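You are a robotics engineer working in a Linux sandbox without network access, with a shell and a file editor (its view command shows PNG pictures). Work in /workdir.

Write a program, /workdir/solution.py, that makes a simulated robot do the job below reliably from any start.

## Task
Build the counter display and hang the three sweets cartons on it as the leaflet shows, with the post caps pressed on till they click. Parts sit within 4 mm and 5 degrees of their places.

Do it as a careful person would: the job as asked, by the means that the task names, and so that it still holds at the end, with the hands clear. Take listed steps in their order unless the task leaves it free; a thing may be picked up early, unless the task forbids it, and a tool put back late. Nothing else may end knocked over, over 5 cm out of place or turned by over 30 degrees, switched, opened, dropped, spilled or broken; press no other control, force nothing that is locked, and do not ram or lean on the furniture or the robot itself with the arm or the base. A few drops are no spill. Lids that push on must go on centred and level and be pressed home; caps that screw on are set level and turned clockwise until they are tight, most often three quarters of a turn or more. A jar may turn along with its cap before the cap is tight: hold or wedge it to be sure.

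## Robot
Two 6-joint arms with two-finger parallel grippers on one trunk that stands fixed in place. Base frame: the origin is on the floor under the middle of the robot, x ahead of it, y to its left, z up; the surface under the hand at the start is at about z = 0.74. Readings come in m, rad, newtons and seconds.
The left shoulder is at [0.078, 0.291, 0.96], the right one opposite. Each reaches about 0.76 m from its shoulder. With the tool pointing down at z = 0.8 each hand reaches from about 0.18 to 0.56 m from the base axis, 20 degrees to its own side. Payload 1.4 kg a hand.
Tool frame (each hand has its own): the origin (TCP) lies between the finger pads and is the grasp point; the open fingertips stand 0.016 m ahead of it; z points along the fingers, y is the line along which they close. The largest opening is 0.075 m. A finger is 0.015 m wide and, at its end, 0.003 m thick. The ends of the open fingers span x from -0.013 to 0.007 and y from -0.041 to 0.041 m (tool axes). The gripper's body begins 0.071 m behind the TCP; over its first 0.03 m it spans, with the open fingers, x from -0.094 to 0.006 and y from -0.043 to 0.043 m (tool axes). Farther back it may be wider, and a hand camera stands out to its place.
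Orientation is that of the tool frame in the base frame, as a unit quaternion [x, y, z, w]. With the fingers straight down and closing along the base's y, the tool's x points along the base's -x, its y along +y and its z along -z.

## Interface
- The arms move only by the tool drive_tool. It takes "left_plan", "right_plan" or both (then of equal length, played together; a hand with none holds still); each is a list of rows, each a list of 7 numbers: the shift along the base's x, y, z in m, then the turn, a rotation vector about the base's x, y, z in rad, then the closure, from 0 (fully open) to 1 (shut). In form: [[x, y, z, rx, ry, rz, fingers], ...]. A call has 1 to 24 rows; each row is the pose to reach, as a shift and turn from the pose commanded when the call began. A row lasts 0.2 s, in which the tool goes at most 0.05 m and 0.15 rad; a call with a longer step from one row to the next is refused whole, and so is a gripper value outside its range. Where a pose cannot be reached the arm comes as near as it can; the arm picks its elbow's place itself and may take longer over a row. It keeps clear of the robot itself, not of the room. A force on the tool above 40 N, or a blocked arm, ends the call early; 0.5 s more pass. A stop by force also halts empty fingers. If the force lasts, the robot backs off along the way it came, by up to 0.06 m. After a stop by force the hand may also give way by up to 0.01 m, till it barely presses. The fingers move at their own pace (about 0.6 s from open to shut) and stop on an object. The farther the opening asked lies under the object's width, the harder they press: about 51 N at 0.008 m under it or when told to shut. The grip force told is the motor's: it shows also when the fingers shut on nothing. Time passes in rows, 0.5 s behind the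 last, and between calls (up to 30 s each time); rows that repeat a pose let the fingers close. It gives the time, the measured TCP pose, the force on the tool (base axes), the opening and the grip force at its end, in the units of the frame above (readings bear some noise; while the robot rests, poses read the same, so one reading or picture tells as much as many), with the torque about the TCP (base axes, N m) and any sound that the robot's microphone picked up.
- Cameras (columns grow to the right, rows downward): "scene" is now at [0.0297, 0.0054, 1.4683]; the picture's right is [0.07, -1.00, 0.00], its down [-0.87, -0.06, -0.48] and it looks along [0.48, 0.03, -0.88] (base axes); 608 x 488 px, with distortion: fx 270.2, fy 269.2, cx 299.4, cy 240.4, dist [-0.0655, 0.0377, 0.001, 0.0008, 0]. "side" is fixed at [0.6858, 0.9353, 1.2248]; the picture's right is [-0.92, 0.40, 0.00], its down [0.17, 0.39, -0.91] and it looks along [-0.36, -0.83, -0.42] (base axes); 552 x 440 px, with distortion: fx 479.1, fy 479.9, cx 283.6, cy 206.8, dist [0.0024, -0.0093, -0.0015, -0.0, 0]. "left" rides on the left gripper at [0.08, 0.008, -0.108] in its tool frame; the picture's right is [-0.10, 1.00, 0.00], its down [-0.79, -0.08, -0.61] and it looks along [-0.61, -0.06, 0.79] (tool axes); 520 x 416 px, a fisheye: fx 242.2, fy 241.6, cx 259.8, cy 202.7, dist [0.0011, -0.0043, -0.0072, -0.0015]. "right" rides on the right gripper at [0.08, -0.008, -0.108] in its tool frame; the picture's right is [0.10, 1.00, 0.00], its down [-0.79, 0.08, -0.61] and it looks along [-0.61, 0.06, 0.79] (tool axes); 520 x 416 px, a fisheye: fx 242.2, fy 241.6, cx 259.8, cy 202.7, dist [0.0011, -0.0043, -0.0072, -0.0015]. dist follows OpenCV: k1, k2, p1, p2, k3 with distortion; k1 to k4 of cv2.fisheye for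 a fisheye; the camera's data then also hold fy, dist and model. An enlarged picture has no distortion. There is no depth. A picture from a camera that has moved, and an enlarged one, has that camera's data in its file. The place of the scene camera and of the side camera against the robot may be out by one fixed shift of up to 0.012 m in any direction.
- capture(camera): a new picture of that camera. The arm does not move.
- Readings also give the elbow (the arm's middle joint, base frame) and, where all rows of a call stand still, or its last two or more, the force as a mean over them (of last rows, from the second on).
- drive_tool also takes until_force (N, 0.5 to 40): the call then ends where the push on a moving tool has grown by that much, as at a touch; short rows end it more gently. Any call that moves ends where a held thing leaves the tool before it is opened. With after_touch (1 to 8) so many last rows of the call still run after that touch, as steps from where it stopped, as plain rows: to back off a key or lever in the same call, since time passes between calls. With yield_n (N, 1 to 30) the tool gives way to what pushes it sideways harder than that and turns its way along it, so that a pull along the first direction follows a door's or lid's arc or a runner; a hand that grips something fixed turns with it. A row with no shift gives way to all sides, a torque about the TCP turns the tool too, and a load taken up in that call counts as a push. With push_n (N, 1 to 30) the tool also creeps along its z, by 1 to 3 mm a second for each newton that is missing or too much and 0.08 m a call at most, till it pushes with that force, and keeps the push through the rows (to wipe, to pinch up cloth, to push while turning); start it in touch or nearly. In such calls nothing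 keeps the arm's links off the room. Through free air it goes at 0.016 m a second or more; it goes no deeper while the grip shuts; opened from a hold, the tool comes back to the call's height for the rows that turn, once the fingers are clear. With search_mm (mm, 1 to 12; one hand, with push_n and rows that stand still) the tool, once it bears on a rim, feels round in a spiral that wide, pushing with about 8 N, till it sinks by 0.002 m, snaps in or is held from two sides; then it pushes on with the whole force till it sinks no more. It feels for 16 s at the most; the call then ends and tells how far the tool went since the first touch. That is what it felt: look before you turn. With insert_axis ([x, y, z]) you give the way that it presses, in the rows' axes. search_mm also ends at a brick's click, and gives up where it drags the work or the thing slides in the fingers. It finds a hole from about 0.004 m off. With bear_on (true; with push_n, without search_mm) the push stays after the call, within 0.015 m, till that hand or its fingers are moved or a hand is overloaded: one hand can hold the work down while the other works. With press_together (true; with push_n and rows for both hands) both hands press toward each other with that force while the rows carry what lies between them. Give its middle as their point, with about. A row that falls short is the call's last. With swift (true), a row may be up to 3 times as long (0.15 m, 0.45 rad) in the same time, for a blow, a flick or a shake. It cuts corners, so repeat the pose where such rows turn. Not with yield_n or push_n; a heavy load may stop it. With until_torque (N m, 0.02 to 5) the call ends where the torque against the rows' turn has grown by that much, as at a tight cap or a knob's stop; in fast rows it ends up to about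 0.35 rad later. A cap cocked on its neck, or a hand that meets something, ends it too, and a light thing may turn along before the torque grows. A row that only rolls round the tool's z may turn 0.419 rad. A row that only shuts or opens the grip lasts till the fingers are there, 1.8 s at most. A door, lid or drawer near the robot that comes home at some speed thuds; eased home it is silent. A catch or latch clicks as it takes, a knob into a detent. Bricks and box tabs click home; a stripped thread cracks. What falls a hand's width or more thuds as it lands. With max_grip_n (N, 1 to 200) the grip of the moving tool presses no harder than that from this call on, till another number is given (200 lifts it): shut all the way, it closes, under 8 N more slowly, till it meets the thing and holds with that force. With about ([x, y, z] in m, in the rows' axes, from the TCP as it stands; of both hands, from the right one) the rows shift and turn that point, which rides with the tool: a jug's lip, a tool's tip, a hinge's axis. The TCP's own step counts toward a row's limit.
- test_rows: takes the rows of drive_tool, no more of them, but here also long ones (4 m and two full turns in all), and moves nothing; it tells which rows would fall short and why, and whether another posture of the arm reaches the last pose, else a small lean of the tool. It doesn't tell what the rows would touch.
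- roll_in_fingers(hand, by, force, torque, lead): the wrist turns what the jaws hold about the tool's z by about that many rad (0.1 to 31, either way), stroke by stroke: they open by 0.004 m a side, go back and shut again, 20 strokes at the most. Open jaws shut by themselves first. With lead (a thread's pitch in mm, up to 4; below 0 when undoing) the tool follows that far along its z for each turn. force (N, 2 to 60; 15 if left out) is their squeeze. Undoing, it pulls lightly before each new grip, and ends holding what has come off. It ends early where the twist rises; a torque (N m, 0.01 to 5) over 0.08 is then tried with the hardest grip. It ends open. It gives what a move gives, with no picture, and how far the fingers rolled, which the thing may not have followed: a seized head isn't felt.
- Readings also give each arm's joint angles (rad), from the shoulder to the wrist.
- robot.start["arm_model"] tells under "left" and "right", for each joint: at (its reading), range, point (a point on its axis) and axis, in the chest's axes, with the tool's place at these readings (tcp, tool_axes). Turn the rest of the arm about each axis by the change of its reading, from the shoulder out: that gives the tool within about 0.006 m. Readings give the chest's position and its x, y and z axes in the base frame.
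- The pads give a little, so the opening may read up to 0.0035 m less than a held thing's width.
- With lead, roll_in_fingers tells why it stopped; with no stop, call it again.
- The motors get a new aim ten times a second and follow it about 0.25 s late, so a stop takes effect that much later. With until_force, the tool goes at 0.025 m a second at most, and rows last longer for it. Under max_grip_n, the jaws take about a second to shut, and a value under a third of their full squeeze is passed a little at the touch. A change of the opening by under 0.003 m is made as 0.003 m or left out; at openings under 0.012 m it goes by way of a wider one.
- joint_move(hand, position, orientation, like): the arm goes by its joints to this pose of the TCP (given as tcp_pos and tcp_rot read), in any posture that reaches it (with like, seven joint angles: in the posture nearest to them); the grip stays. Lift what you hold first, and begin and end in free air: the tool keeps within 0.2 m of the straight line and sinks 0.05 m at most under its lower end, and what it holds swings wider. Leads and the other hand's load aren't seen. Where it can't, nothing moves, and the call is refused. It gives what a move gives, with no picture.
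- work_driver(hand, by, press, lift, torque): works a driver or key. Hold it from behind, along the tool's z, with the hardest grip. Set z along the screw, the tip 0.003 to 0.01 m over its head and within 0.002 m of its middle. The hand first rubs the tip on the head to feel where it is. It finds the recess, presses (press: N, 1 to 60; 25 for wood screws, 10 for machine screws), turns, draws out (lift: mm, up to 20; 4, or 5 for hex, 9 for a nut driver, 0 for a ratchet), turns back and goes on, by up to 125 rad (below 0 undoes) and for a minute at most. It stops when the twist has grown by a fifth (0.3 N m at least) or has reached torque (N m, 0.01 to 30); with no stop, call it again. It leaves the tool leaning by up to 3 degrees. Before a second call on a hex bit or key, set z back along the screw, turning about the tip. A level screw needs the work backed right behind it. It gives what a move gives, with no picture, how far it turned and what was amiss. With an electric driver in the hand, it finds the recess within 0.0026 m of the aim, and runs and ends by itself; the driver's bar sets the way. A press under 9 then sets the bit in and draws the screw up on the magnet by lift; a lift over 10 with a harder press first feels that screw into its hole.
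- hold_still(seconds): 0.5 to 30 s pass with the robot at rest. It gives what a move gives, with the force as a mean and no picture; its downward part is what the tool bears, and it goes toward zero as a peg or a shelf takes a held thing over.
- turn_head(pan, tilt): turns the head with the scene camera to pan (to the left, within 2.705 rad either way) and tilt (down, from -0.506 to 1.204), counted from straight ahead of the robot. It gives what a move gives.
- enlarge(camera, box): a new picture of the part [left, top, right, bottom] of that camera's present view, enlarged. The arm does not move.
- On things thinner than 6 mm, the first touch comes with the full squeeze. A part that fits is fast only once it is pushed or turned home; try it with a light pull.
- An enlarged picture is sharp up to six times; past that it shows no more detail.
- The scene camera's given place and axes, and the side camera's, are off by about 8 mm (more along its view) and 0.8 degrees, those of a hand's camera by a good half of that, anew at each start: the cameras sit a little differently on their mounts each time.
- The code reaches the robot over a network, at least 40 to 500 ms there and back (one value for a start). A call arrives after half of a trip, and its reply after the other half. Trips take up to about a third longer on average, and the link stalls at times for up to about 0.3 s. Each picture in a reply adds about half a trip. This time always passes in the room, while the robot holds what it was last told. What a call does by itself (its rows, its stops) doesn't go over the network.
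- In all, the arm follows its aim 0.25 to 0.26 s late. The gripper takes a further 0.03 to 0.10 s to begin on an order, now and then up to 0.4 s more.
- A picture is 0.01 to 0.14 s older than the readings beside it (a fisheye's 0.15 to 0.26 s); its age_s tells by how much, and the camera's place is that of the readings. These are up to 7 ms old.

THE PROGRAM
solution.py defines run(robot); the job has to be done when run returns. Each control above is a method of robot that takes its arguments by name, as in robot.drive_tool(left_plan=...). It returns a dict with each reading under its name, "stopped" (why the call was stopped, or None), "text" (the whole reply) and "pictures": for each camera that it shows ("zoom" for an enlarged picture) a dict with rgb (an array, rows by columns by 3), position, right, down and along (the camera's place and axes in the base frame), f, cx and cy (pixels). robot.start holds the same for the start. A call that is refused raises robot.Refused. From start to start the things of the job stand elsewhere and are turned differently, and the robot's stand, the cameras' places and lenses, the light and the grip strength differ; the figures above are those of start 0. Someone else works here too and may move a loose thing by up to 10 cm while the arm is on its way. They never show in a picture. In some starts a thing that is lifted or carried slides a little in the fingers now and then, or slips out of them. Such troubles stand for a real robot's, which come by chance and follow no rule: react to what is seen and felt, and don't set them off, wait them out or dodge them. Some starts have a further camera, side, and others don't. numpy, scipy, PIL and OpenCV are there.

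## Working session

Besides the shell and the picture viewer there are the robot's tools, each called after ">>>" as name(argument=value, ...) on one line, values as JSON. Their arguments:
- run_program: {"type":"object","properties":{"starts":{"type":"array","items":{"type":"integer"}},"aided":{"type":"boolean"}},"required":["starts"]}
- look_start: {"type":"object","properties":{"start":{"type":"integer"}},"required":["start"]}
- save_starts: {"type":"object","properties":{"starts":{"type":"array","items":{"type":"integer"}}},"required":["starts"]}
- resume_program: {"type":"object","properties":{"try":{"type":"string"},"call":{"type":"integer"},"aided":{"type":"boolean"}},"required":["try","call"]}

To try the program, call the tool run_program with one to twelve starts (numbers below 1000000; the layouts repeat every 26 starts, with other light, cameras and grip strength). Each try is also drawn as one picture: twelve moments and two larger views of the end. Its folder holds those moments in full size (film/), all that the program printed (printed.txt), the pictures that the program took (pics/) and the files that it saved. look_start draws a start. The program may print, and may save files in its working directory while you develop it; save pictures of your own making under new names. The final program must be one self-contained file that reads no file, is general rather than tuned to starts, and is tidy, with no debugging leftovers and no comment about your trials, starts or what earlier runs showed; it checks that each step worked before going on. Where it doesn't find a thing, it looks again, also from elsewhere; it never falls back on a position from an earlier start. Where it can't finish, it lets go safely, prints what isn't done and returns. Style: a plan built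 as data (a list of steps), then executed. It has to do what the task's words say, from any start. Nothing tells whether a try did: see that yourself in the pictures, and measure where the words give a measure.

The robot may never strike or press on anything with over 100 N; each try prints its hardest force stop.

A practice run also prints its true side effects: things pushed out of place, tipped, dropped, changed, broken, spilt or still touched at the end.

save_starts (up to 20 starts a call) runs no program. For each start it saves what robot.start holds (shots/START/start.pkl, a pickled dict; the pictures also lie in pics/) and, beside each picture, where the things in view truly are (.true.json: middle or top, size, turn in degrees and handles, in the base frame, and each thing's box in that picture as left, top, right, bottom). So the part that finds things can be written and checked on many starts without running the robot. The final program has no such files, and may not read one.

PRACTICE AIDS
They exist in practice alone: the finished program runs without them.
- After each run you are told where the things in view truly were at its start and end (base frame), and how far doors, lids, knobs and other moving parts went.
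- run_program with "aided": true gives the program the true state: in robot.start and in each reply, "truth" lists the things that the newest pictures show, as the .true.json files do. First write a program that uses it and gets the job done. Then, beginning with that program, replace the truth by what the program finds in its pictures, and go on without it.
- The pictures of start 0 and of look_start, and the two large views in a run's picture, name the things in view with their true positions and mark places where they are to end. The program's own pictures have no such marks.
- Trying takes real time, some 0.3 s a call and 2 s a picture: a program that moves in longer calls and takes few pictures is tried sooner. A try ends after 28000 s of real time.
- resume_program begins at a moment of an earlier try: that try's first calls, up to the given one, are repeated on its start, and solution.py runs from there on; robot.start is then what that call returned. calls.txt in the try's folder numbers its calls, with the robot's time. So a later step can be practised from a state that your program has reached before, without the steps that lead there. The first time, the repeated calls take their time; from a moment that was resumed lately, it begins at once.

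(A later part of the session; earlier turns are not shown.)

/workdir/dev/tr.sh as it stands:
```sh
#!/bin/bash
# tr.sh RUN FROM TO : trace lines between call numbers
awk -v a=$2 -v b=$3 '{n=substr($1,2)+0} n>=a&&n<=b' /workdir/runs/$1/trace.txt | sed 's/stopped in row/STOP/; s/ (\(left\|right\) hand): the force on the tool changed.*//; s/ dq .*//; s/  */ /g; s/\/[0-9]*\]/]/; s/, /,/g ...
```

```bash
cd /workdir; sed -n 330,740p src/c_planning.py
```

```text
class Leg:
    """What to do with a held part: put it into a seat, or hold it out in the air for the other hand's grasp."""
    cost: float
    grasp: Grasps
    seat: Seat
    taker: Grasps = None
    final: bool = False


class World:
    """The arms, the parts and the furniture."""

    def __init__(self, kit):
        self.parts = []
        self.rng = np.random.default_rng(0)
        self.seed = 0           # plans drawn with one seed agree with each other
        self.failures = []      # hands and tool poses with which something went wrong
        self.grasps = {kind: all_grasps(kind) for kind in PINCHES}
        self.place(kit)

    def place(self, kit):
        """Sets the kit frame's pose in the robot's base frame."""
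        self.kit = kit
        self.arms = [Arm(name, kit) for name in HANDS]

    def lots(self, draw=0):
        return np.random.default_rng([self.seed, draw])

    def furniture(self):
        return [(shape, np.eye(4)) for shape in (TABLE, MAT, STANDS, ROOM)] + [(TRUNK, inv(self.kit))]

    def standing(self, without=()):
        """All bodies but the table and the mat."""
        return self.bodies(without)[2:]

    def bodies(self, without=()):
        return self.furniture() + [(p.shape, p.pose) for p in self.parts if p not in without and p.pose is not None]

    def loose(self):
        return [p for p in self.parts if p.seat and p.seat.name == "table"]

    def in_seat(self, name):
        return next((p for p in self.parts if p.seat and p.seat.name == name), None)

    def mates(self, seat):
        return [part for name in seat.mates if (part := self.in_seat(name))]

    def as_built(self, seat):
        """The seat, moved along with the parts that make it."""
        mates = self.mates(seat)
        if not mates:
            return seat
        ideal, real = (np.vstack([apply(T(p), p.shape.corners) for p in mates]) for T in (lambda p: p.seat.pose, lambda p: p.pose))
        R = Rotation.align_vectors(real - real.mean(0), ideal - ideal.mean(0))[0].as_matrix()
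        return replace(seat, pose=pose(real.mean(0) - R @ ideal.mean(0), R) @ seat.pose)

    def sits_well(self, part):
        shift, angle = (6, 15) if part.kind == "cap" else (3.5, 4.5)
        return same_pose(part, self.as_built(part.seat).pose, part.pose, shift * MM, angle * DEG)

    def planes(self, hand, without=()):
        """What this hand has to keep clear of, with the other arm parked."""
        return planes_of(self.bodies(without) + self.arms[1 - hand].bodies(PARKED, OPEN))

    def misgiving(self, place, grasps):
        """A cost for each grasp that would bring a hand to about where it has failed before."""
        cost = np.zeros(len(grasps))
        for hand, T in self.failures if len(grasps) else ():
            cost += 1.2 * (grasps.hand == hand) * np.exp(-norm(step_between(T, place @ grasps.tool) / sigmas(30, 20), axis=1) ** 2)
        return cost

    def reach(self, part, seat, grasps, without=()):
        """The cost of each grasp at a seat (inf if it cannot be had), and the shift by which the open hand backs off."""
        cost, back = np.full(len(grasps), np.inf), np.zeros((len(grasps), 3))
        stops = seat.poses()
        way = np.concatenate([seat.pose[None]] + [straight(a, b, 0.03) for a, b in zip(stops, stops[1:])])
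        others = planes_of((p.shape, p.pose) for p in self.loose() if p is not part and p not in without)
        if gap(part.shape, way[-1:], others).min() < 0:
            return cost, back
        for hand, arm in enumerate(self.arms):
            i = np.flatnonzero(grasps.hand == hand)
            q = arm.solve(way @ grasps.tool[i, None])
            slack = np.where(np.abs(np.diff(q, axis=1)).max((1, 2)) < 0.7, arm.slack(q).min(1) + 10 * grasps.leeway[i], -1)
            i, q, slack = (a[slack > LEAST_SLACK] for a in (i, q, slack))
            if not len(i):
                continue
            planes = self.planes(hand, (part, *without))
            clear = arm.gap(q[:, 0], opening(grasps.width[i]), planes) + grasps.leeway[i]
            i, q, slack, clear = (a[clear > 0] for a in (i, q, slack, clear))
            if not len(i):
                continue
            further = arm.gap(q.reshape(-1, 6), np.repeat(grasps.width[i], len(way)), planes).reshape(len(i), -1)
            clear = np.minimum(clear, further.min(1) + grasps.leeway[i])
            i, slack, clear = (a[clear > 0] for a in (i, slack, clear))
            ease, back[i] = self.back_off(arm, part.shape, seat.pose, grasps[i], planes)
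            cost[i] = ease + 0.05 / slack + 3 * MM / (clear + 1.5 * MM)
        return cost + self.misgiving(seat.pose, grasps), back

    @staticmethod
    def back_off(arm, shape, place, grasps, planes):
        """The best straight way for the open hand away from a part: its cost, and the shift in the tool's frame."""
        cost, back = np.full(len(grasps), np.inf), np.zeros((len(grasps), 3))
        own = planes_of([(shape, place)])
        for k, shift in enumerate(BACK_SHIFTS):
            i = np.flatnonzero(cost > 0.5 + 0.1 * k)
            if not len(i):
                break
            q = arm.solve(place @ grasps.tool[i, None] @ pose(np.array([0, 0.25, 0.5, 1])[:, None] * shift))
            slack = np.where(np.abs(np.diff(q, axis=1)).max((1, 2)) < 0.7, arm.slack(q).min(1) + 10 * grasps.leeway[i], -1)
            i, q = i[slack > LEAST_SLACK], q[slack > LEAST_SLACK, 1:]
            if not len(i):
                continue
            clear = arm.gap(q.reshape(-1, 6), np.repeat(opening(grasps.width[i]), 3), np.concatenate([planes, own])).reshape(-1, 3)
            clear += grasps.leeway[i, None]
            new = np.where((clear.min(1) > 0) & (clear[:, 2] > 4 * MM), 0.1 * k + 4 * MM / np.maximum(clear[:, 2], MM), np.inf)
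            i, new = i[new < cost[i]], new[new < cost[i]]
            cost[i], back[i] = new, shift
        return cost, back

    def at_seats(self, part, seats, grasps, without):
        """For each grasp the cost at the best of the seats, and that seat's index."""
        costs = np.array([self.reach(part, seat, grasps, without)[0] + seat.cost for seat in seats])
        return costs.min(0), costs.argmin(0)

    def pickups(self, part, without=()):
        """The grasps with which a part can be taken from where it is. Odd ones are sought where the usual ones are few."""
        def possible(grasps):
            return grasps.plus(self.reach(part, replace(part.seat, pose=part.pose), grasps, without)[0])

        found = possible(self.grasps[part.kind])
        if len(found) < 8 and part.seat.name == "table":
            grasps = random_grasps(part.kind, self.lots(), 120000)
            grasps = grasps[np.isfinite(self.hopes(part.pose[None], grasps, LEAST_SLACK, TABLE_Z * MM)[0])]
            grasps = grasps[hand_gap(part.pose @ grasps.tool, opening(grasps.width), MAT.planes) > 0]
            found = found.also(possible(fitting(part.kind, grasps[:3000])))
        return found

    def enders(self, part, goal, without=()):
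        """The grasps with which a part can be brought into the goal seat."""
        grasps = self.grasps[part.kind]
        return grasps.plus(self.at_seats(part, variants(part.kind, goal), grasps, without)[0])

    def built(self, kinds=("post", "hook", *RACKS)):
        """The world as it will be when the parts of these kinds are in the display, with no loose things."""
        later = copy.copy(self)
        later.parts = [p for p in self.parts if p.kind not in (*kinds, *SET_DOWN)]
        later.parts += [Part(kind, kind, seat.pose, seat) for kind in kinds for seat in SEAT_LIST if seat.name.startswith(TAKES[kind][-1])]
        return later

    def hardship(self, part):
        """How hard a part is to pick up: the mean cost of the few best grasps."""
        return np.sort(np.r_[self.pickups(part).cost, [9] * 6])[:6].mean()

    def asides(self, part, goal):
        """Legs that bring a loose part to where it is out of the way and can still be had once the display stands."""
        later, rng = self.built(), self.lots()
        seats, starts, ends = self.spare_seats(part, rng), self.pickups(part).some(80, rng), later.enders(part, goal).some(120, rng)
        lanes = [(LANE, at(y=y)) for y in (-80, 80)] + [(LANE, p.pose) for p in self.parts if p.seat and p.seat.name.startswith("rail")]
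        room = np.array([gap(part.shape, poses_of(seats), planes_of([lane])) for lane in lanes])
        extra = [s.cost for s in seats] + 2 * (1 - room / FAR).clip(0, 1.5).sum(0)
        hope = extra + sum((self.hopes(poses_of(seats), g) + g.cost).min(1, initial=np.inf) for g in (starts, ends))
        legs = []
        for k in hopeful(hope, 80):
            before = starts.cost + self.reach(part, seats[k], starts)[0]
            cost = before.min() + extra[k]
            if np.isfinite(cost) and np.isfinite(cost := cost + (ends.cost + later.reach(part, seats[k], ends)[0]).min()):
                legs.append(Leg(cost, starts[before.argmin()], seats[k], final=True))
            if len(legs) == 8:
                break
        return sorted(legs, key=lambda leg: leg.cost)

    def riddance(self, part, grasp):
        """The best way to be rid of a held part: into a spare seat, or else onto the mat as flat as the hand can lay it."""
        tilts = rot(X, np.array([0, 15, -15, 30, -30]) * DEG)[:, None] @ rot(Y, np.arange(-60, 61, 15) * DEG)
        faces = pose(R=tilts.reshape(-1, 3, 3) @ DOWN @ grasp.tool[:3, :3].T) @ pose(-part.shape.centre)
        faces[:, 2, 3] -= np.minimum(lowest([(part.shape, faces)]), lowest(hand_bodies(faces @ grasp.tool, opening(grasp.width))) - MM)
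        faces = faces[np.argsort(apply(faces, part.shape.centre)[:, 2])]
        for seats in (self.spare_seats(part, self.rng), *[self.free_spots(part, faces[:n], self.rng) for n in (3, 12, 45)]):
            for k in hopeful(self.hopes(poses_of(seats), grasp[None])[:, 0] + [s.cost for s in seats], 60):
                if np.isfinite(self.reach(part, seats[k], grasp[None])[0][0]):
                    return Leg(0, grasp, seats[k])

    def route(self, part, starts, goal, without=()):
        """The first leg of the cheapest way to bring a part, held with one of the starts, into the goal seat."""
        if not len(starts):
            return None
        seats = variants(part.kind, goal)
        cost, which = self.at_seats(part, seats, starts, without)
        cost[(starts.skew > 16 * DEG) & bool(goal.mates)] = np.inf
        i = (starts.cost + cost).argmin()
        best = Leg(starts.cost[i] + cost[i], starts[i], seats[which[i]], final=True)
        if best.cost > starts.cost.min() + REGRASP + 1 and len(ends := self.enders(part, goal, without)):
            for draw, between in enumerate((0, 300, 500)):
                best = Router(self, part, without, starts, ends, between, self.lots(draw)).first_leg(best)
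                if np.isfinite(best.cost):
                    break
        return best if np.isfinite(best.cost) else None

    def spare_seats(self, part, rng):
        """Free places where the part can be put down for a while."""
        if part.kind not in SET_DOWN:
            return [v for s in self.free_seats(part) if not s.name.startswith("grooves") for v in variants(part.kind, s)[:2]]
        first, *others = SET_DOWN[part.kind]
        return self.free_spots(part, np.array([first] + [face @ same for face in others for same in SAME[part.kind]]), rng)

    def free_seats(self, part):
        """The seats for parts of this kind that are complete and hold no other part."""
        return [s for s in SEAT_LIST if s.name.startswith(TAKES[part.kind]) and self.in_seat(s.name) in (None, part)
                and len(self.mates(s)) == len(s.mates)]

    def free_spots(self, part, faces, rng, n=2500):
        """Clear places on the mat for the part, lying as one of the faces say; the first is preferred."""
        face = rng.integers(len(faces), size=n) * (rng.random(n) < 0.6)
        spots = rng.uniform([MAT_X[0] + 40, MAT_Y[0] + 30, 0], [MAT_X[1] - 40, MAT_Y[1] - 30, 0], (n, 3)) * MM
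        T = pose(spots, rot(Z, rng.uniform(0, 2 * np.pi, n))) @ faces[face]
        planes = planes_of(self.bodies([part]))
        beside = planes[(planes @ np.array([0, 0, -0.02, 1])).max(1) > 0.021]
        free = gap(part.shape, T, beside) > 0.018
        return [resting(t, 0.5 * (f > 0)) for t, f in zip(T[free], face[free])]

    def hopes(self, places, grasps, slack=2 * LEAST_SLACK, floor=0.0):
        """A quick guess at the cost of each grasp at each of the part's poses, from the joints' limits and the floor alone."""
        cost = np.full((len(places), len(grasps)), np.inf)
        for hand, arm in enumerate(self.arms):
            g = np.flatnonzero(grasps.hand == hand)
            T = places[:, None] @ grasps.tool[g]
            room = arm.slack(arm.solve(T))
            p, k = np.nonzero(room > slack)
            above = lowest(hand_bodies(T[p, k], opening(grasps.width[g[k]]))) > floor
            cost[p, g[k]] = np.where(above, 0.1 / room[p, k], np.inf)
        return cost

    def showing(self, part, grasp, start, eye, n=20000):
        """A posture near start in which a held part turns its telling side to the eye, and the hand's camera sees the mat."""
        arm, planes = self.arms[grasp.hand], self.planes(grasp.hand, [part])
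        middles = apply(inv(self.kit), self.rng.uniform([0.22, -0.2, 0.95], [0.42, 0.2, 1.2], (n, 3)))
        places = pose(middles, Rotation.random(n, self.rng).as_matrix()) @ pose(-part.shape.centre)
        tools = places @ grasp.tool
        q = arm.solve(tools)
        facing = np.abs((places[:, :3, :3] @ TELLING_SIDE[part.kind] * unit(eye - middles)).sum(1))
        astray = 1 + (tools[:, :3, :3] @ HAND_SIGHT * unit(middles)).sum(1)
        cost = np.where(arm.slack(q) > 0.12, 8 * np.abs(facing - 0.8) + 2 * astray + 2 * norm((q - start) * LEVER, axis=1), np.inf)
        best = hopeful(cost, 150)
        best = best[arm.gap(q[best], grasp.width, planes, (part.shape, inv(grasp.tool))) > 0.025]
        covered = [hidden(apply(places[k], part.shape.points), eye, planes_of(arm.bodies(q[k], grasp.width)), -MM).mean() for k in best]
        return q[best[(cost[best] + 6 * np.array(covered)).argmin()]] if len(best) else start

    def meeting(self, part, place, mine, other, without=()):
        """Cost and back-off shift for one hand of a handover while the other holds the part at place."""
        arm, second = self.arms[mine.hand], self.arms[other.hand]
        planes = planes_of(self.bodies([part, *without]) + second.bodies(second.solve(place @ other.tool), opening(other.width)))
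        clear = arm.gap(arm.solve(place @ mine.tool)[None], opening(mine.width), planes)[0]
        cost, back = self.back_off(arm, part.shape, place, mine[None], planes)
        return (cost + self.misgiving(place, mine[None]))[0] + (0.008 / clear if clear > 0.006 else np.inf), back[0]


class Router:
    """Seeks the cheapest chain of set-downs and handovers from one of the start grasps to one of the end grasps.

    Each link has a guessed cost at first, and is checked in full only once it lies on the best chain.
    """

    def __init__(self, world, part, without, starts, ends, between, rng):
        self.world, self.part, self.without = world, part, without
        starts, ends, usual = starts.some(80, rng), ends.some(120, rng), world.grasps[part.kind]
        self.grasps = grasps = starts.also(usual[rng.permutation(len(usual))[:between]]).also(ends)
        self.is_start, self.is_end = np.arange(len(grasps)) < len(starts), np.arange(len(grasps)) >= len(grasps) - len(ends)
        self.seats = world.spare_seats(part, rng)
        self.at_seat = world.hopes(poses_of(self.seats), grasps)
        self.passing = np.full((len(grasps), len(grasps)), np.inf)
        self.seat_checked, self.meetings = np.zeros(len(self.seats), bool), {}
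        if between or part.kind not in SET_DOWN:
            middles = apply(inv(world.kit), rng.uniform([0.25, -0.15, 0.93], [0.42, 0.2, 1.12], (1500, 3)))
            places = pose(middles, Rotation.random(len(middles), rng).as_matrix()) @ pose(-part.shape.centre)
            self.places = places[gap(part.shape, places, planes_of(world.bodies([part, *without]))) >= 0.03]
            self.in_air = world.hopes(self.places, grasps) + (part.kind in SET_DOWN)
            for a in np.flatnonzero(~self.is_end):
                b = np.flatnonzero(~self.is_start & (grasps.hand != grasps.hand[a]))
                b = b[hand_gap(grasps.tool[b], opening(grasps.width[b]), planes_of(hand_bodies(grasps.tool[a], opening(grasps.width[a])))) > 0.008]
                there = self.in_air[np.isfinite(self.in_air[:, a])]
                self.passing[a, b] = (there[:, a, None] + there[:, b]).min(0, initial=np.inf)

    def best_chain(self, distrust):
        """The cheapest chain's cost and its links (grasp, seat or None, next grasp); unchecked links cost distrust more."""
        at_seat = self.at_seat + distrust / 2 * ~self.seat_checked[:, None]
        passing = self.passing + distrust
        for a, b in self.meetings:
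            passing[a, b] = self.passing[a, b]
        to_go = np.where(self.is_end, 0, np.inf)
        while True:
            taking = np.where(self.is_start, np.inf, REGRASP + self.grasps.cost + to_go)
            by_seat = at_seat + ((at_seat + taking).min(1) + [s.cost for s in self.seats])[:, None]
            by_air = passing + taking
            shorter = np.minimum(by_seat.min(0, initial=np.inf), by_air.min(1))
            if not (shorter < to_go).any():
                break
            to_go = np.minimum(to_go, shorter)
        total = np.where(self.is_start, self.grasps.cost + to_go, np.inf)
        links, a = [], total.argmin()
        while np.isfinite(total.min()) and not self.is_end[a]:
            seat = None if by_air[a].min() == to_go[a] else by_seat[:, a].argmin()
            links.append((a, seat, (by_air[a] if seat is None else at_seat[seat] + taking).argmin()))
            a = links[-1][2]
        return total.min(), links

    def check(self, a, seat, b):
        """Puts a link's true cost in place of the guess. Grasps that disappoint are trusted less elsewhere."""
        world, grasps = self.world, self.grasps
        if seat is not None:
            g = np.isfinite(self.at_seat[seat])
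            self.at_seat[seat, g] = world.reach(self.part, self.seats[seat], grasps[g], self.without)[0]
            self.seat_checked[seat] = True
            self.at_seat[np.ix_(~self.seat_checked, g & np.isinf(self.at_seat[seat]))] += 0.05
            return
        hope = self.in_air[:, a] + self.in_air[:, b]
        for k in hopeful(hope, 3):
            cost = hope[k] + sum(world.meeting(self.part, self.places[k], grasps[i], grasps[j], self.without)[0] for i, j in ((a, b), (b, a)))
            if np.isfinite(cost):
                break
        else:
            self.passing[a] += 0.1
            self.passing[:, b] += 0.1
        self.passing[a, b], self.meetings[a, b] = cost, Seat("air", self.places[k], ())

    def first_leg(self, rival):
        """The first leg of the best chain that holds up, or the rival leg if there is no cheaper one."""
        for distrust in np.r_[0.5 + 0.04 * np.arange(150), 1e3]:
            cost, links = self.best_chain(distrust)
            if cost >= min(rival.cost, 1e3):
                break
            unchecked = [(a, seat, b) for a, seat, b in links if not ((a, b) in self.meetings if seat is None else self.seat_checked[seat])]
            if not unchecked:
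                a, seat, b = links[0]
                return Leg(cost, self.grasps[a], *((self.meetings[a, b], self.grasps[b]) if seat is None else (self.seats[seat],)))
            self.check(*unchecked[0])
        return rival


# ---------------------------------------------------------------- finding ways

LEVER = np.array([0.5, 0.5, 0.4, 0.3, 0.25, 0.15])     # about how far the arm's parts move for a radian of each joint


class Wayfinder:
    """Finds postures between which an arm can move straight, by growing a tree of ways from either end."""

    def __init__(self, arm, rng, ends, clearance):
        self.arm, self.rng, self.ends, self.clearance = arm, rng, np.array(ends), clearance
        self.end_gaps = clearance(self.ends)
        self.slack = min(arm.slack(self.ends).min() - 0.01, 0.1)
        self.room = FAR / 2

    def advance(self, a, b, partly=False):
        """The share of each straight way from a to b that is free, or 0 unless partly. Near the ends, less room will do."""
        count = (norm((b - a) * LEVER, axis=1) / 0.012).astype(int) + 1
        owner = np.repeat(np.arange(len(b)), count)
        steps = np.arange(len(owner)) - np.repeat(np.cumsum(count) - count, count)
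        q = b[owner] - (1 - (steps + 1) / count[owner])[:, None] * (b - a)[owner]
        needed = (self.end_gaps - 0.002 + 0.06 * norm((q[:, None] - self.ends) * LEVER, axis=2)).min(1).clip(None, self.room)
        free = count.copy()
        for batch in (steps % 9 == 5, (steps % 3 == 2) & (steps % 9 != 5), steps % 3 != 2):
            k = np.flatnonzero(batch & (steps < free[owner]))
            k = k[self.clearance(q[k]) < needed[k]]
            np.minimum.at(free, owner[k], steps[k] * partly)
        return free / count

    def aims(self, tree, n=14):
        """Random postures: some a little back, up or aside from the tree's tips, some round the straight way."""
        rng, tips = self.rng, np.array([tree[k][-1] for k in self.rng.integers(len(tree), size=n)])
        T, moves = self.arm.frames(tips)[-1], rng.normal(size=(n, 6)) * sigmas(50, 10) * rng.random((n, 1))
        moves[:, :3] += rng.uniform(-0.08, 0.16, (n, 1)).clip(0) * T[:, 2, :3] - rng.uniform(-0.08, 0.16, (n, 1)).clip(0) * Z
        wide = self.ends[0] + rng.uniform(-0.2, 1.2, (n, 1)) * np.diff(self.ends, axis=0) + rng.normal(size=(n, 6)) * rng.uniform(0.05, 0.7, (n, 1))
        aims = np.vstack([self.arm.solve(T @ twist(moves)), wide])
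        return aims[self.arm.slack(aims) > self.slack]

    def grow(self, tree, aims, most):
        """Lengthens the ways of a tree toward the aims. Gives those that got there, by the aim's index."""
        tips = np.array([way[-1] for way in tree])
        distance = norm((aims[:, None] - tips) * LEVER, axis=2)
        nearest, far = distance.argmin(1), distance.min(1) + 1e-9
        a, limit = tips[nearest], np.minimum(1, most / far)
        share = limit * self.advance(a, a + limit[:, None] * (aims - a), partly=True)
        ways = [tree[k] + [q] for k, q in zip(nearest, a + share[:, None] * (aims - a))]
        tree += [way for way, gained in zip(ways, share * far) if gained > 0.012]
        return {k: ways[k] for k in np.flatnonzero(share == 1)}

    def shortened(self, way):
        """The way with its corners cut, and in the opposite direction."""
        points = np.vstack([np.linspace(a, b, int(norm((b - a) * LEVER) / 0.06) + 2)[1:] for a, b in zip(way, way[1:])])
        short = [way[0]]
        while len(points):
            farthest_first = np.array_split(np.arange(len(points))[::-1], len(points) // 5 + 1)
            k = next((k for some in farthest_first for k in some[self.advance(short[-1], points[some]) == 1]), 0)
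            short, points = short + [points[k]], points[k + 1:]
        return short[::-1]

    def find(self):
        trees = [[self.ends[0]]], [[self.ends[1]]]
        for k, room in enumerate(np.linspace(0.027, 0.004, 40)):
            self.room = min(room, FAR / 2)
            if self.advance(self.ends[0], self.ends[1:])[0] == 1:
                return self.ends
            tree, other = trees[k % 2], trees[1 - k % 2]
            old = len(tree)
            self.grow(tree, self.aims(tree), 0.25)
            fresh = tree[old:] or tree[:1]
            ways = [fresh[i] + way[-2::-1] for i, way in self.grow(other, np.array([way[-1] for way in fresh]), np.inf).items()]
            if ways:
                way = min(ways, key=lambda way: norm(np.diff(way, axis=0) * LEVER, axis=1).sum())
                return self.shortened(self.shortened(way[::-1] if k % 2 else way))
        return None
```

```bash
cd /workdir; grep -n "red carton\|TROUBLE" runs/028_start311/trace.txt | cut -d: -f2- | sed 's/  */ /g' | cut -c1-210 | tail -42
```

```text
[11 6/15] found red carton [-155.0, -299.0, 48.0] ERR[-0.0, -0.1, -0.0] yaw-0 tilt 0/0 v0.59 m0.61(t0) v0.59 m0.61(t0) v0.59 m0.61(t0)
[29 55/89] found red carton [-155.0, -299.0, 48.0] ERR[0.1, -0.2, -0.3] yaw-0 tilt 0/0 v0.52 m0.54(t0) v0.52 m0.54(t0) v0.51 m0.54(t0)
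[452 597/1131] leg red carton 5.5 right at [-1.0, 0.0, 44.0] z [0.0, 0.0, -1.0] w52 -> table [-165.0, -108.0, 0.0]
[456 602/1140] found red carton [-155.0, -299.0, 48.0] ERR[-0.3, 0.1, 0.3] yaw-0 tilt 0/0 v0.81 m0.59(t0) v0.81 m0.59(t0) v0.74 m0.60(t0)
[461 610/1151] leg red carton 5.0 right at [1.0, -1.0, 44.0] z [-0.01, -0.0, -1.0] w52 -> table [-157.0, -71.0, 0.0]
[468 619/1169] found red carton [-158.0, -72.0, 48.0] ERR[-0.2, -0.2, 0.2] yaw0 tilt 0/0 v0.67 m0.70(t0) v0.68 m0.70(t0) v0.68 m0.70(t0)
[468 619/1169] leg red carton 1.3 left at [-4.0, 0.0, 43.0] z [0.77, 0.0, -0.64] w52 -> peg 0 [-12.0, 70.0, 76.0]
[475 634/1190] found red carton [-158.0, -72.0, 48.0] ERR[-0.1, -0.3, 0.2] yaw0 tilt 0/0 v0.72 m0.65(t0) v0.72 m0.65(t0) v0.74 m0.63(t0)
[485 644/1223] leg red carton 12.1 left at [5.0, 3.0, 44.0] z [0.73, -0.04, 0.68] w52 -> air [-190.0, -63.0, 268.0]
[498 653/1258] TROUBLE the red carton is not to be made out in the left hand 
[507 653/1283] leg red carton 12.3 left at [5.0, 3.0, 44.0] z [0.73, -0.04, 0.68] w52 -> air [-180.0, 89.0, 325.0]
[520 666/1319] TROUBLE the red carton is not to be made out in the left hand 
[521 666/1325] leg red carton 12.1 left at [5.0, 3.0, 44.0] z [0.73, -0.04, 0.68] w52 -> air [-175.0, 16.0, 303.0]
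[534 678/1355] TROUBLE the red carton is not to be made out in the left hand 
[535 678/1361] leg red carton 12.0 left at [5.0, 3.0, 44.0] z [0.73, -0.04, 0.68] w52 -> air [-215.0, -65.0, 345.0]
[548 688/1390] TROUBLE the red carton is not to be made out in the left hand 
[549 688/1401] leg red carton 12.3 left at [5.0, 3.0, 44.0] z [0.73, -0.04, 0.68] w52 -> air [-103.0, 46.0, 208.0]
[562 698/1436] TROUBLE the red carton is not to be made out in the left hand 
[563 698/1443] leg red carton 12.5 left at [5.0, 3.0, 44.0] z [0.73, -0.04, 0.68] w52 -> air [-146.0, -11.0, 304.0]
[576 709/1474] TROUBLE the red carton is not to be made out in the left hand 
[577 709/1483] leg red carton 12.5 left at [5.0, 3.0, 44.0] z [0.73, -0.04, 0.68] w52 -> air [-173.0, -18.0, 273.0]
[590 719/1512] TROUBLE the red carton is not to be made out in the left hand 
[591 719/1518] leg red carton 13.1 left at [5.0, 3.0, 44.0] z [0.73, -0.04, 0.68] w52 -> air [-226.0, 22.0, 316.0]
[604 730/1550] TROUBLE the red carton is not to be made out in the left hand 
[635 772/1626] found red carton [-167.0, -12.0, 16.0] ERR[0.2, 0.4, -0.7] yaw1 tilt 91/90 v0.78 m0.66(t91) v0.78 m0.65(t91) v0.63 m0.27(t109)
```

```bash
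cd /workdir; dev/tr.sh 028_start311 468 510 260 | grep -v "miss\|MEM" | head -30; ls runs/028_start311/looks | tail -30 | tr '\n' ' '; cat dev/m.py
```

```text
[468 619] look096 r m0.59/163 cam[-0.1 0.3 0.9 -0.1 0.1 -0.1]
[468 619] found red carton [-158.0,-72.0,48.0] ERR[-0.2,-0.2,0.2] yaw0 tilt 0/0 v0.67 m0.70(t0) v0.68 m0.70(t0) v0.68 m0.70(t0)
[468 619] leg red carton 1.3 left at [-4.0,0.0,43.0] z [0.77,0.0,-0.64] w52 -> peg 0 [-12.0,70.0,76.0]
[475 634] look098 l m0.56/284 cam[0.0 0.8 -0.5 0.1 0.2 0.1]
[475 634] found red carton [-158.0,-72.0,48.0] ERR[-0.1,-0.3,0.2] yaw0 tilt 0/0 v0.72 m0.65(t0) v0.72 m0.65(t0) v0.74 m0.63(t0)
[476 640] drive left 8 {'until_force': 12} F [0.0,0.4,0.6] w 0.065 0.0 
[478 642] drive left 1 {'max_grip_n': 12.0} F [0.8,-1.0,0.7] w 0.0515 7.3 
[481 644] look100 l m0.45/347 cam[-1.8 0.2 0.2 0.1 0.0 0.1] | carton q0.29 d[-3.6 -0.8 -5.6 0.2 -8.7 -1.1] ERR[2.1,0.3,30.4] yaw2 tilt 0/3
[483 644] look101 l m0.41/326 cam[-1.3 0.0 -0.2 0.1 -0.0 0.1] | carton q0.21 d[4.9 0.6 1.7 -0.9 40.5 7.7] ERR[1.8,0.2,30.6] yaw2 tilt 0/3
[483 644] seek in hand 0.25 0.43 [-19. 45. 43. 80. 23. 3.]
[485 644] look102 l m0.50/276 cam[-1.0 0.1 -0.0 0.1 -0.0 0.1] | carton q0.37 d[0.0 -0.0 0.0 0.3 0.0 -0.7] ERR[-2.7,-0.4,30.1] yaw5 tilt 83/3
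[485 644] leg red carton 12.1 left at [5.0,3.0,44.0] z [0.73,-0.04,0.68] w52 -> air [-190.0,-63.0,268.0]
[489 653] look103 l m0.37/306 cam[-1.0 0.0 1.2 -0.0 -0.2 -0.1] | carton q0.21 d[-0.3 0.7 7.5 0.4 -4.3 -1.3] ERR[5.8,19.9,23.5] yaw5 tilt 49/43
[492 653] look104 l m0.36/269 cam[-1.5 0.4 -0.5 0.0 -0.4 -0.1] | carton q0.16 d[0.0 -3.7 -2.4 5.3 0.7 -1.4] ERR[5.5,20.0,23.8] yaw5 tilt 49/43
[492 653] holds 0.23 0.25 [ 5. 13. 23. 26. 3. -6.]
[495 653] look105 l m0.38/300 cam[-0.9 -0.2 1.5 -0.0 -0.2 0.0] | carton q0.23 d[-0.3 0.4 0.3 0.4 -0.0 -1.3] ERR[5.4,20.1,23.8] yaw5 tilt 49/43
[498 653] look106 l m0.36/313 cam[-0.3 0.5 0.9 -0.1 -0.2 -0.1] | carton q0.20 d[-0.1 0.9 7.4 0.3 -4.2 -1.2] ERR[5.3,20.1,24.0] yaw5 tilt 49/43
[498 653] TROUBLE the red carton is not to be made out in the left hand 
[506 653] found pink carton [-129.0,-510.0,8.0] ERR[-0.2,-0.6,0.0] yaw1 tilt 90/90 v0.68 m0.63(t90) v0.68 m0.62(t90) v0.68 m0.61(t90)
[507 653] leg red carton 12.3 left at [5.0,3.0,44.0] z [0.73,-0.04,0.68] w52 -> air [-180.0,89.0,325.0]
122.pkl 123.jpg 123.pkl 124.jpg 124.pkl 125.jpg 125.pkl 126.jpg 126.pkl 127.jpg 127.pkl 128.jpg 128.pkl 129.jpg 129.pkl 130.jpg 130.pkl 131.jpg 131.pkl 132.jpg 132.pkl 133.jpg 133.pkl 134.jpg 134.pkl 135.jpg 135.pkl 136.jpg 136.pkl 137.jpg import sys,cv2,numpy as np
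# m.py run scale looks...
run=sys.argv[1];k=float(sys.argv[2])
ims=[cv2.resize(cv2.imread(f'/workdir/runs/{run}/looks/{int(n):03d}.jpg'),None,fx=k,fy=k,interpolation=cv2.INTER_AREA) for n in sys.argv[3:]]
w=max(i.shape[1] for i in ims)
cv2.imwrite('/tmp/a.png',np.vstack([np.pad(i,((0,0),(0,w-i.shape[1]),(0,0))) for i in ims]))
```

```bash
cd /workdir/dev; python3 m.py 028_start311 0.8 100 101 102 103; dev=1; cd ..; grep "^\[47[6-9]\|^\[48[0-5]" runs/028_start311/trace.txt | cut -c1-150 | head; grep -n "" runs/028_start311/calls.txt | sed -n 476,482p | cut -c1-250
```

```text
[476 640/1196]    drive left 8 {'until_force': 12} F [0.0, 0.4, 0.6] w 0.065 0.0 
[476 640/1196]       miss l 8 [-1.7, -2.9, 0.6] [-0.1, 0.2, -0.3] dq [0.32, 0.1, -0.33, 0.15, -0.12, 0.2]
[477 641/1197]       miss l 2 [-0.2, -0.0, -0.6] [-0.0, -0.1, 0.2] dq [0.09, 0.04, 0.19, -0.37, 0.28, 0.2]
[478 642/1199]    drive left 1 {'max_grip_n': 12.0} F [0.8, -1.0, 0.7] w 0.0515 7.3 
[479 644/1201]       miss l 4 [-0.1, 1.2, -3.3] [0.3, 0.1, 0.1] dq [-0.0, 0.33, 0.15, -0.17, 0.22, -0.03]
[481 644/1205] look100 l m0.45/347 cam[-1.8 0.2 0.2 0.1 0.0 0.1] | carton q0.29 d[-3.6 -0.8 -5.6 0.2 -8.7 -1.1] ERR[2.1, 0.3, 30.4] yaw2 tilt 0/3
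[483 644/1208] look101 l m0.41/326 cam[-1.3 0.0 -0.2 0.1 -0.0 0.1] | carton q0.21 d[4.9 0.6 1.7 -0.9 40.5 7.7] ERR[1.8, 0.2, 30.6] yaw2 tilt 0/3
[483 644/1210] seek in hand 0.25 0.43 [-19.  45.  43.  80.  23.   3.]
[485 644/1214] look102 l m0.50/276 cam[-1.0 0.1 -0.0 0.1 -0.0 0.1] | carton q0.37 d[0.0 -0.0 0.0 0.3 0.0 -0.7] ERR[-2.7, -0.4, 30.1] yaw5 tilt 83/3
[485 644/1223] leg red carton 12.1 left at [5.0, 3.0, 44.0] z [0.73, -0.04, 0.68] w52 -> air [-190.0, -63.0, 268.0]
476:476 639.6 s drive_tool
477:477 640.6 s drive_tool
478:478 642.5 s drive_tool
479:479 643.9 s drive_tool
480:480 644.0 s capture
481:481 644.1 s enlarge
482:482 644.5 s capture
```

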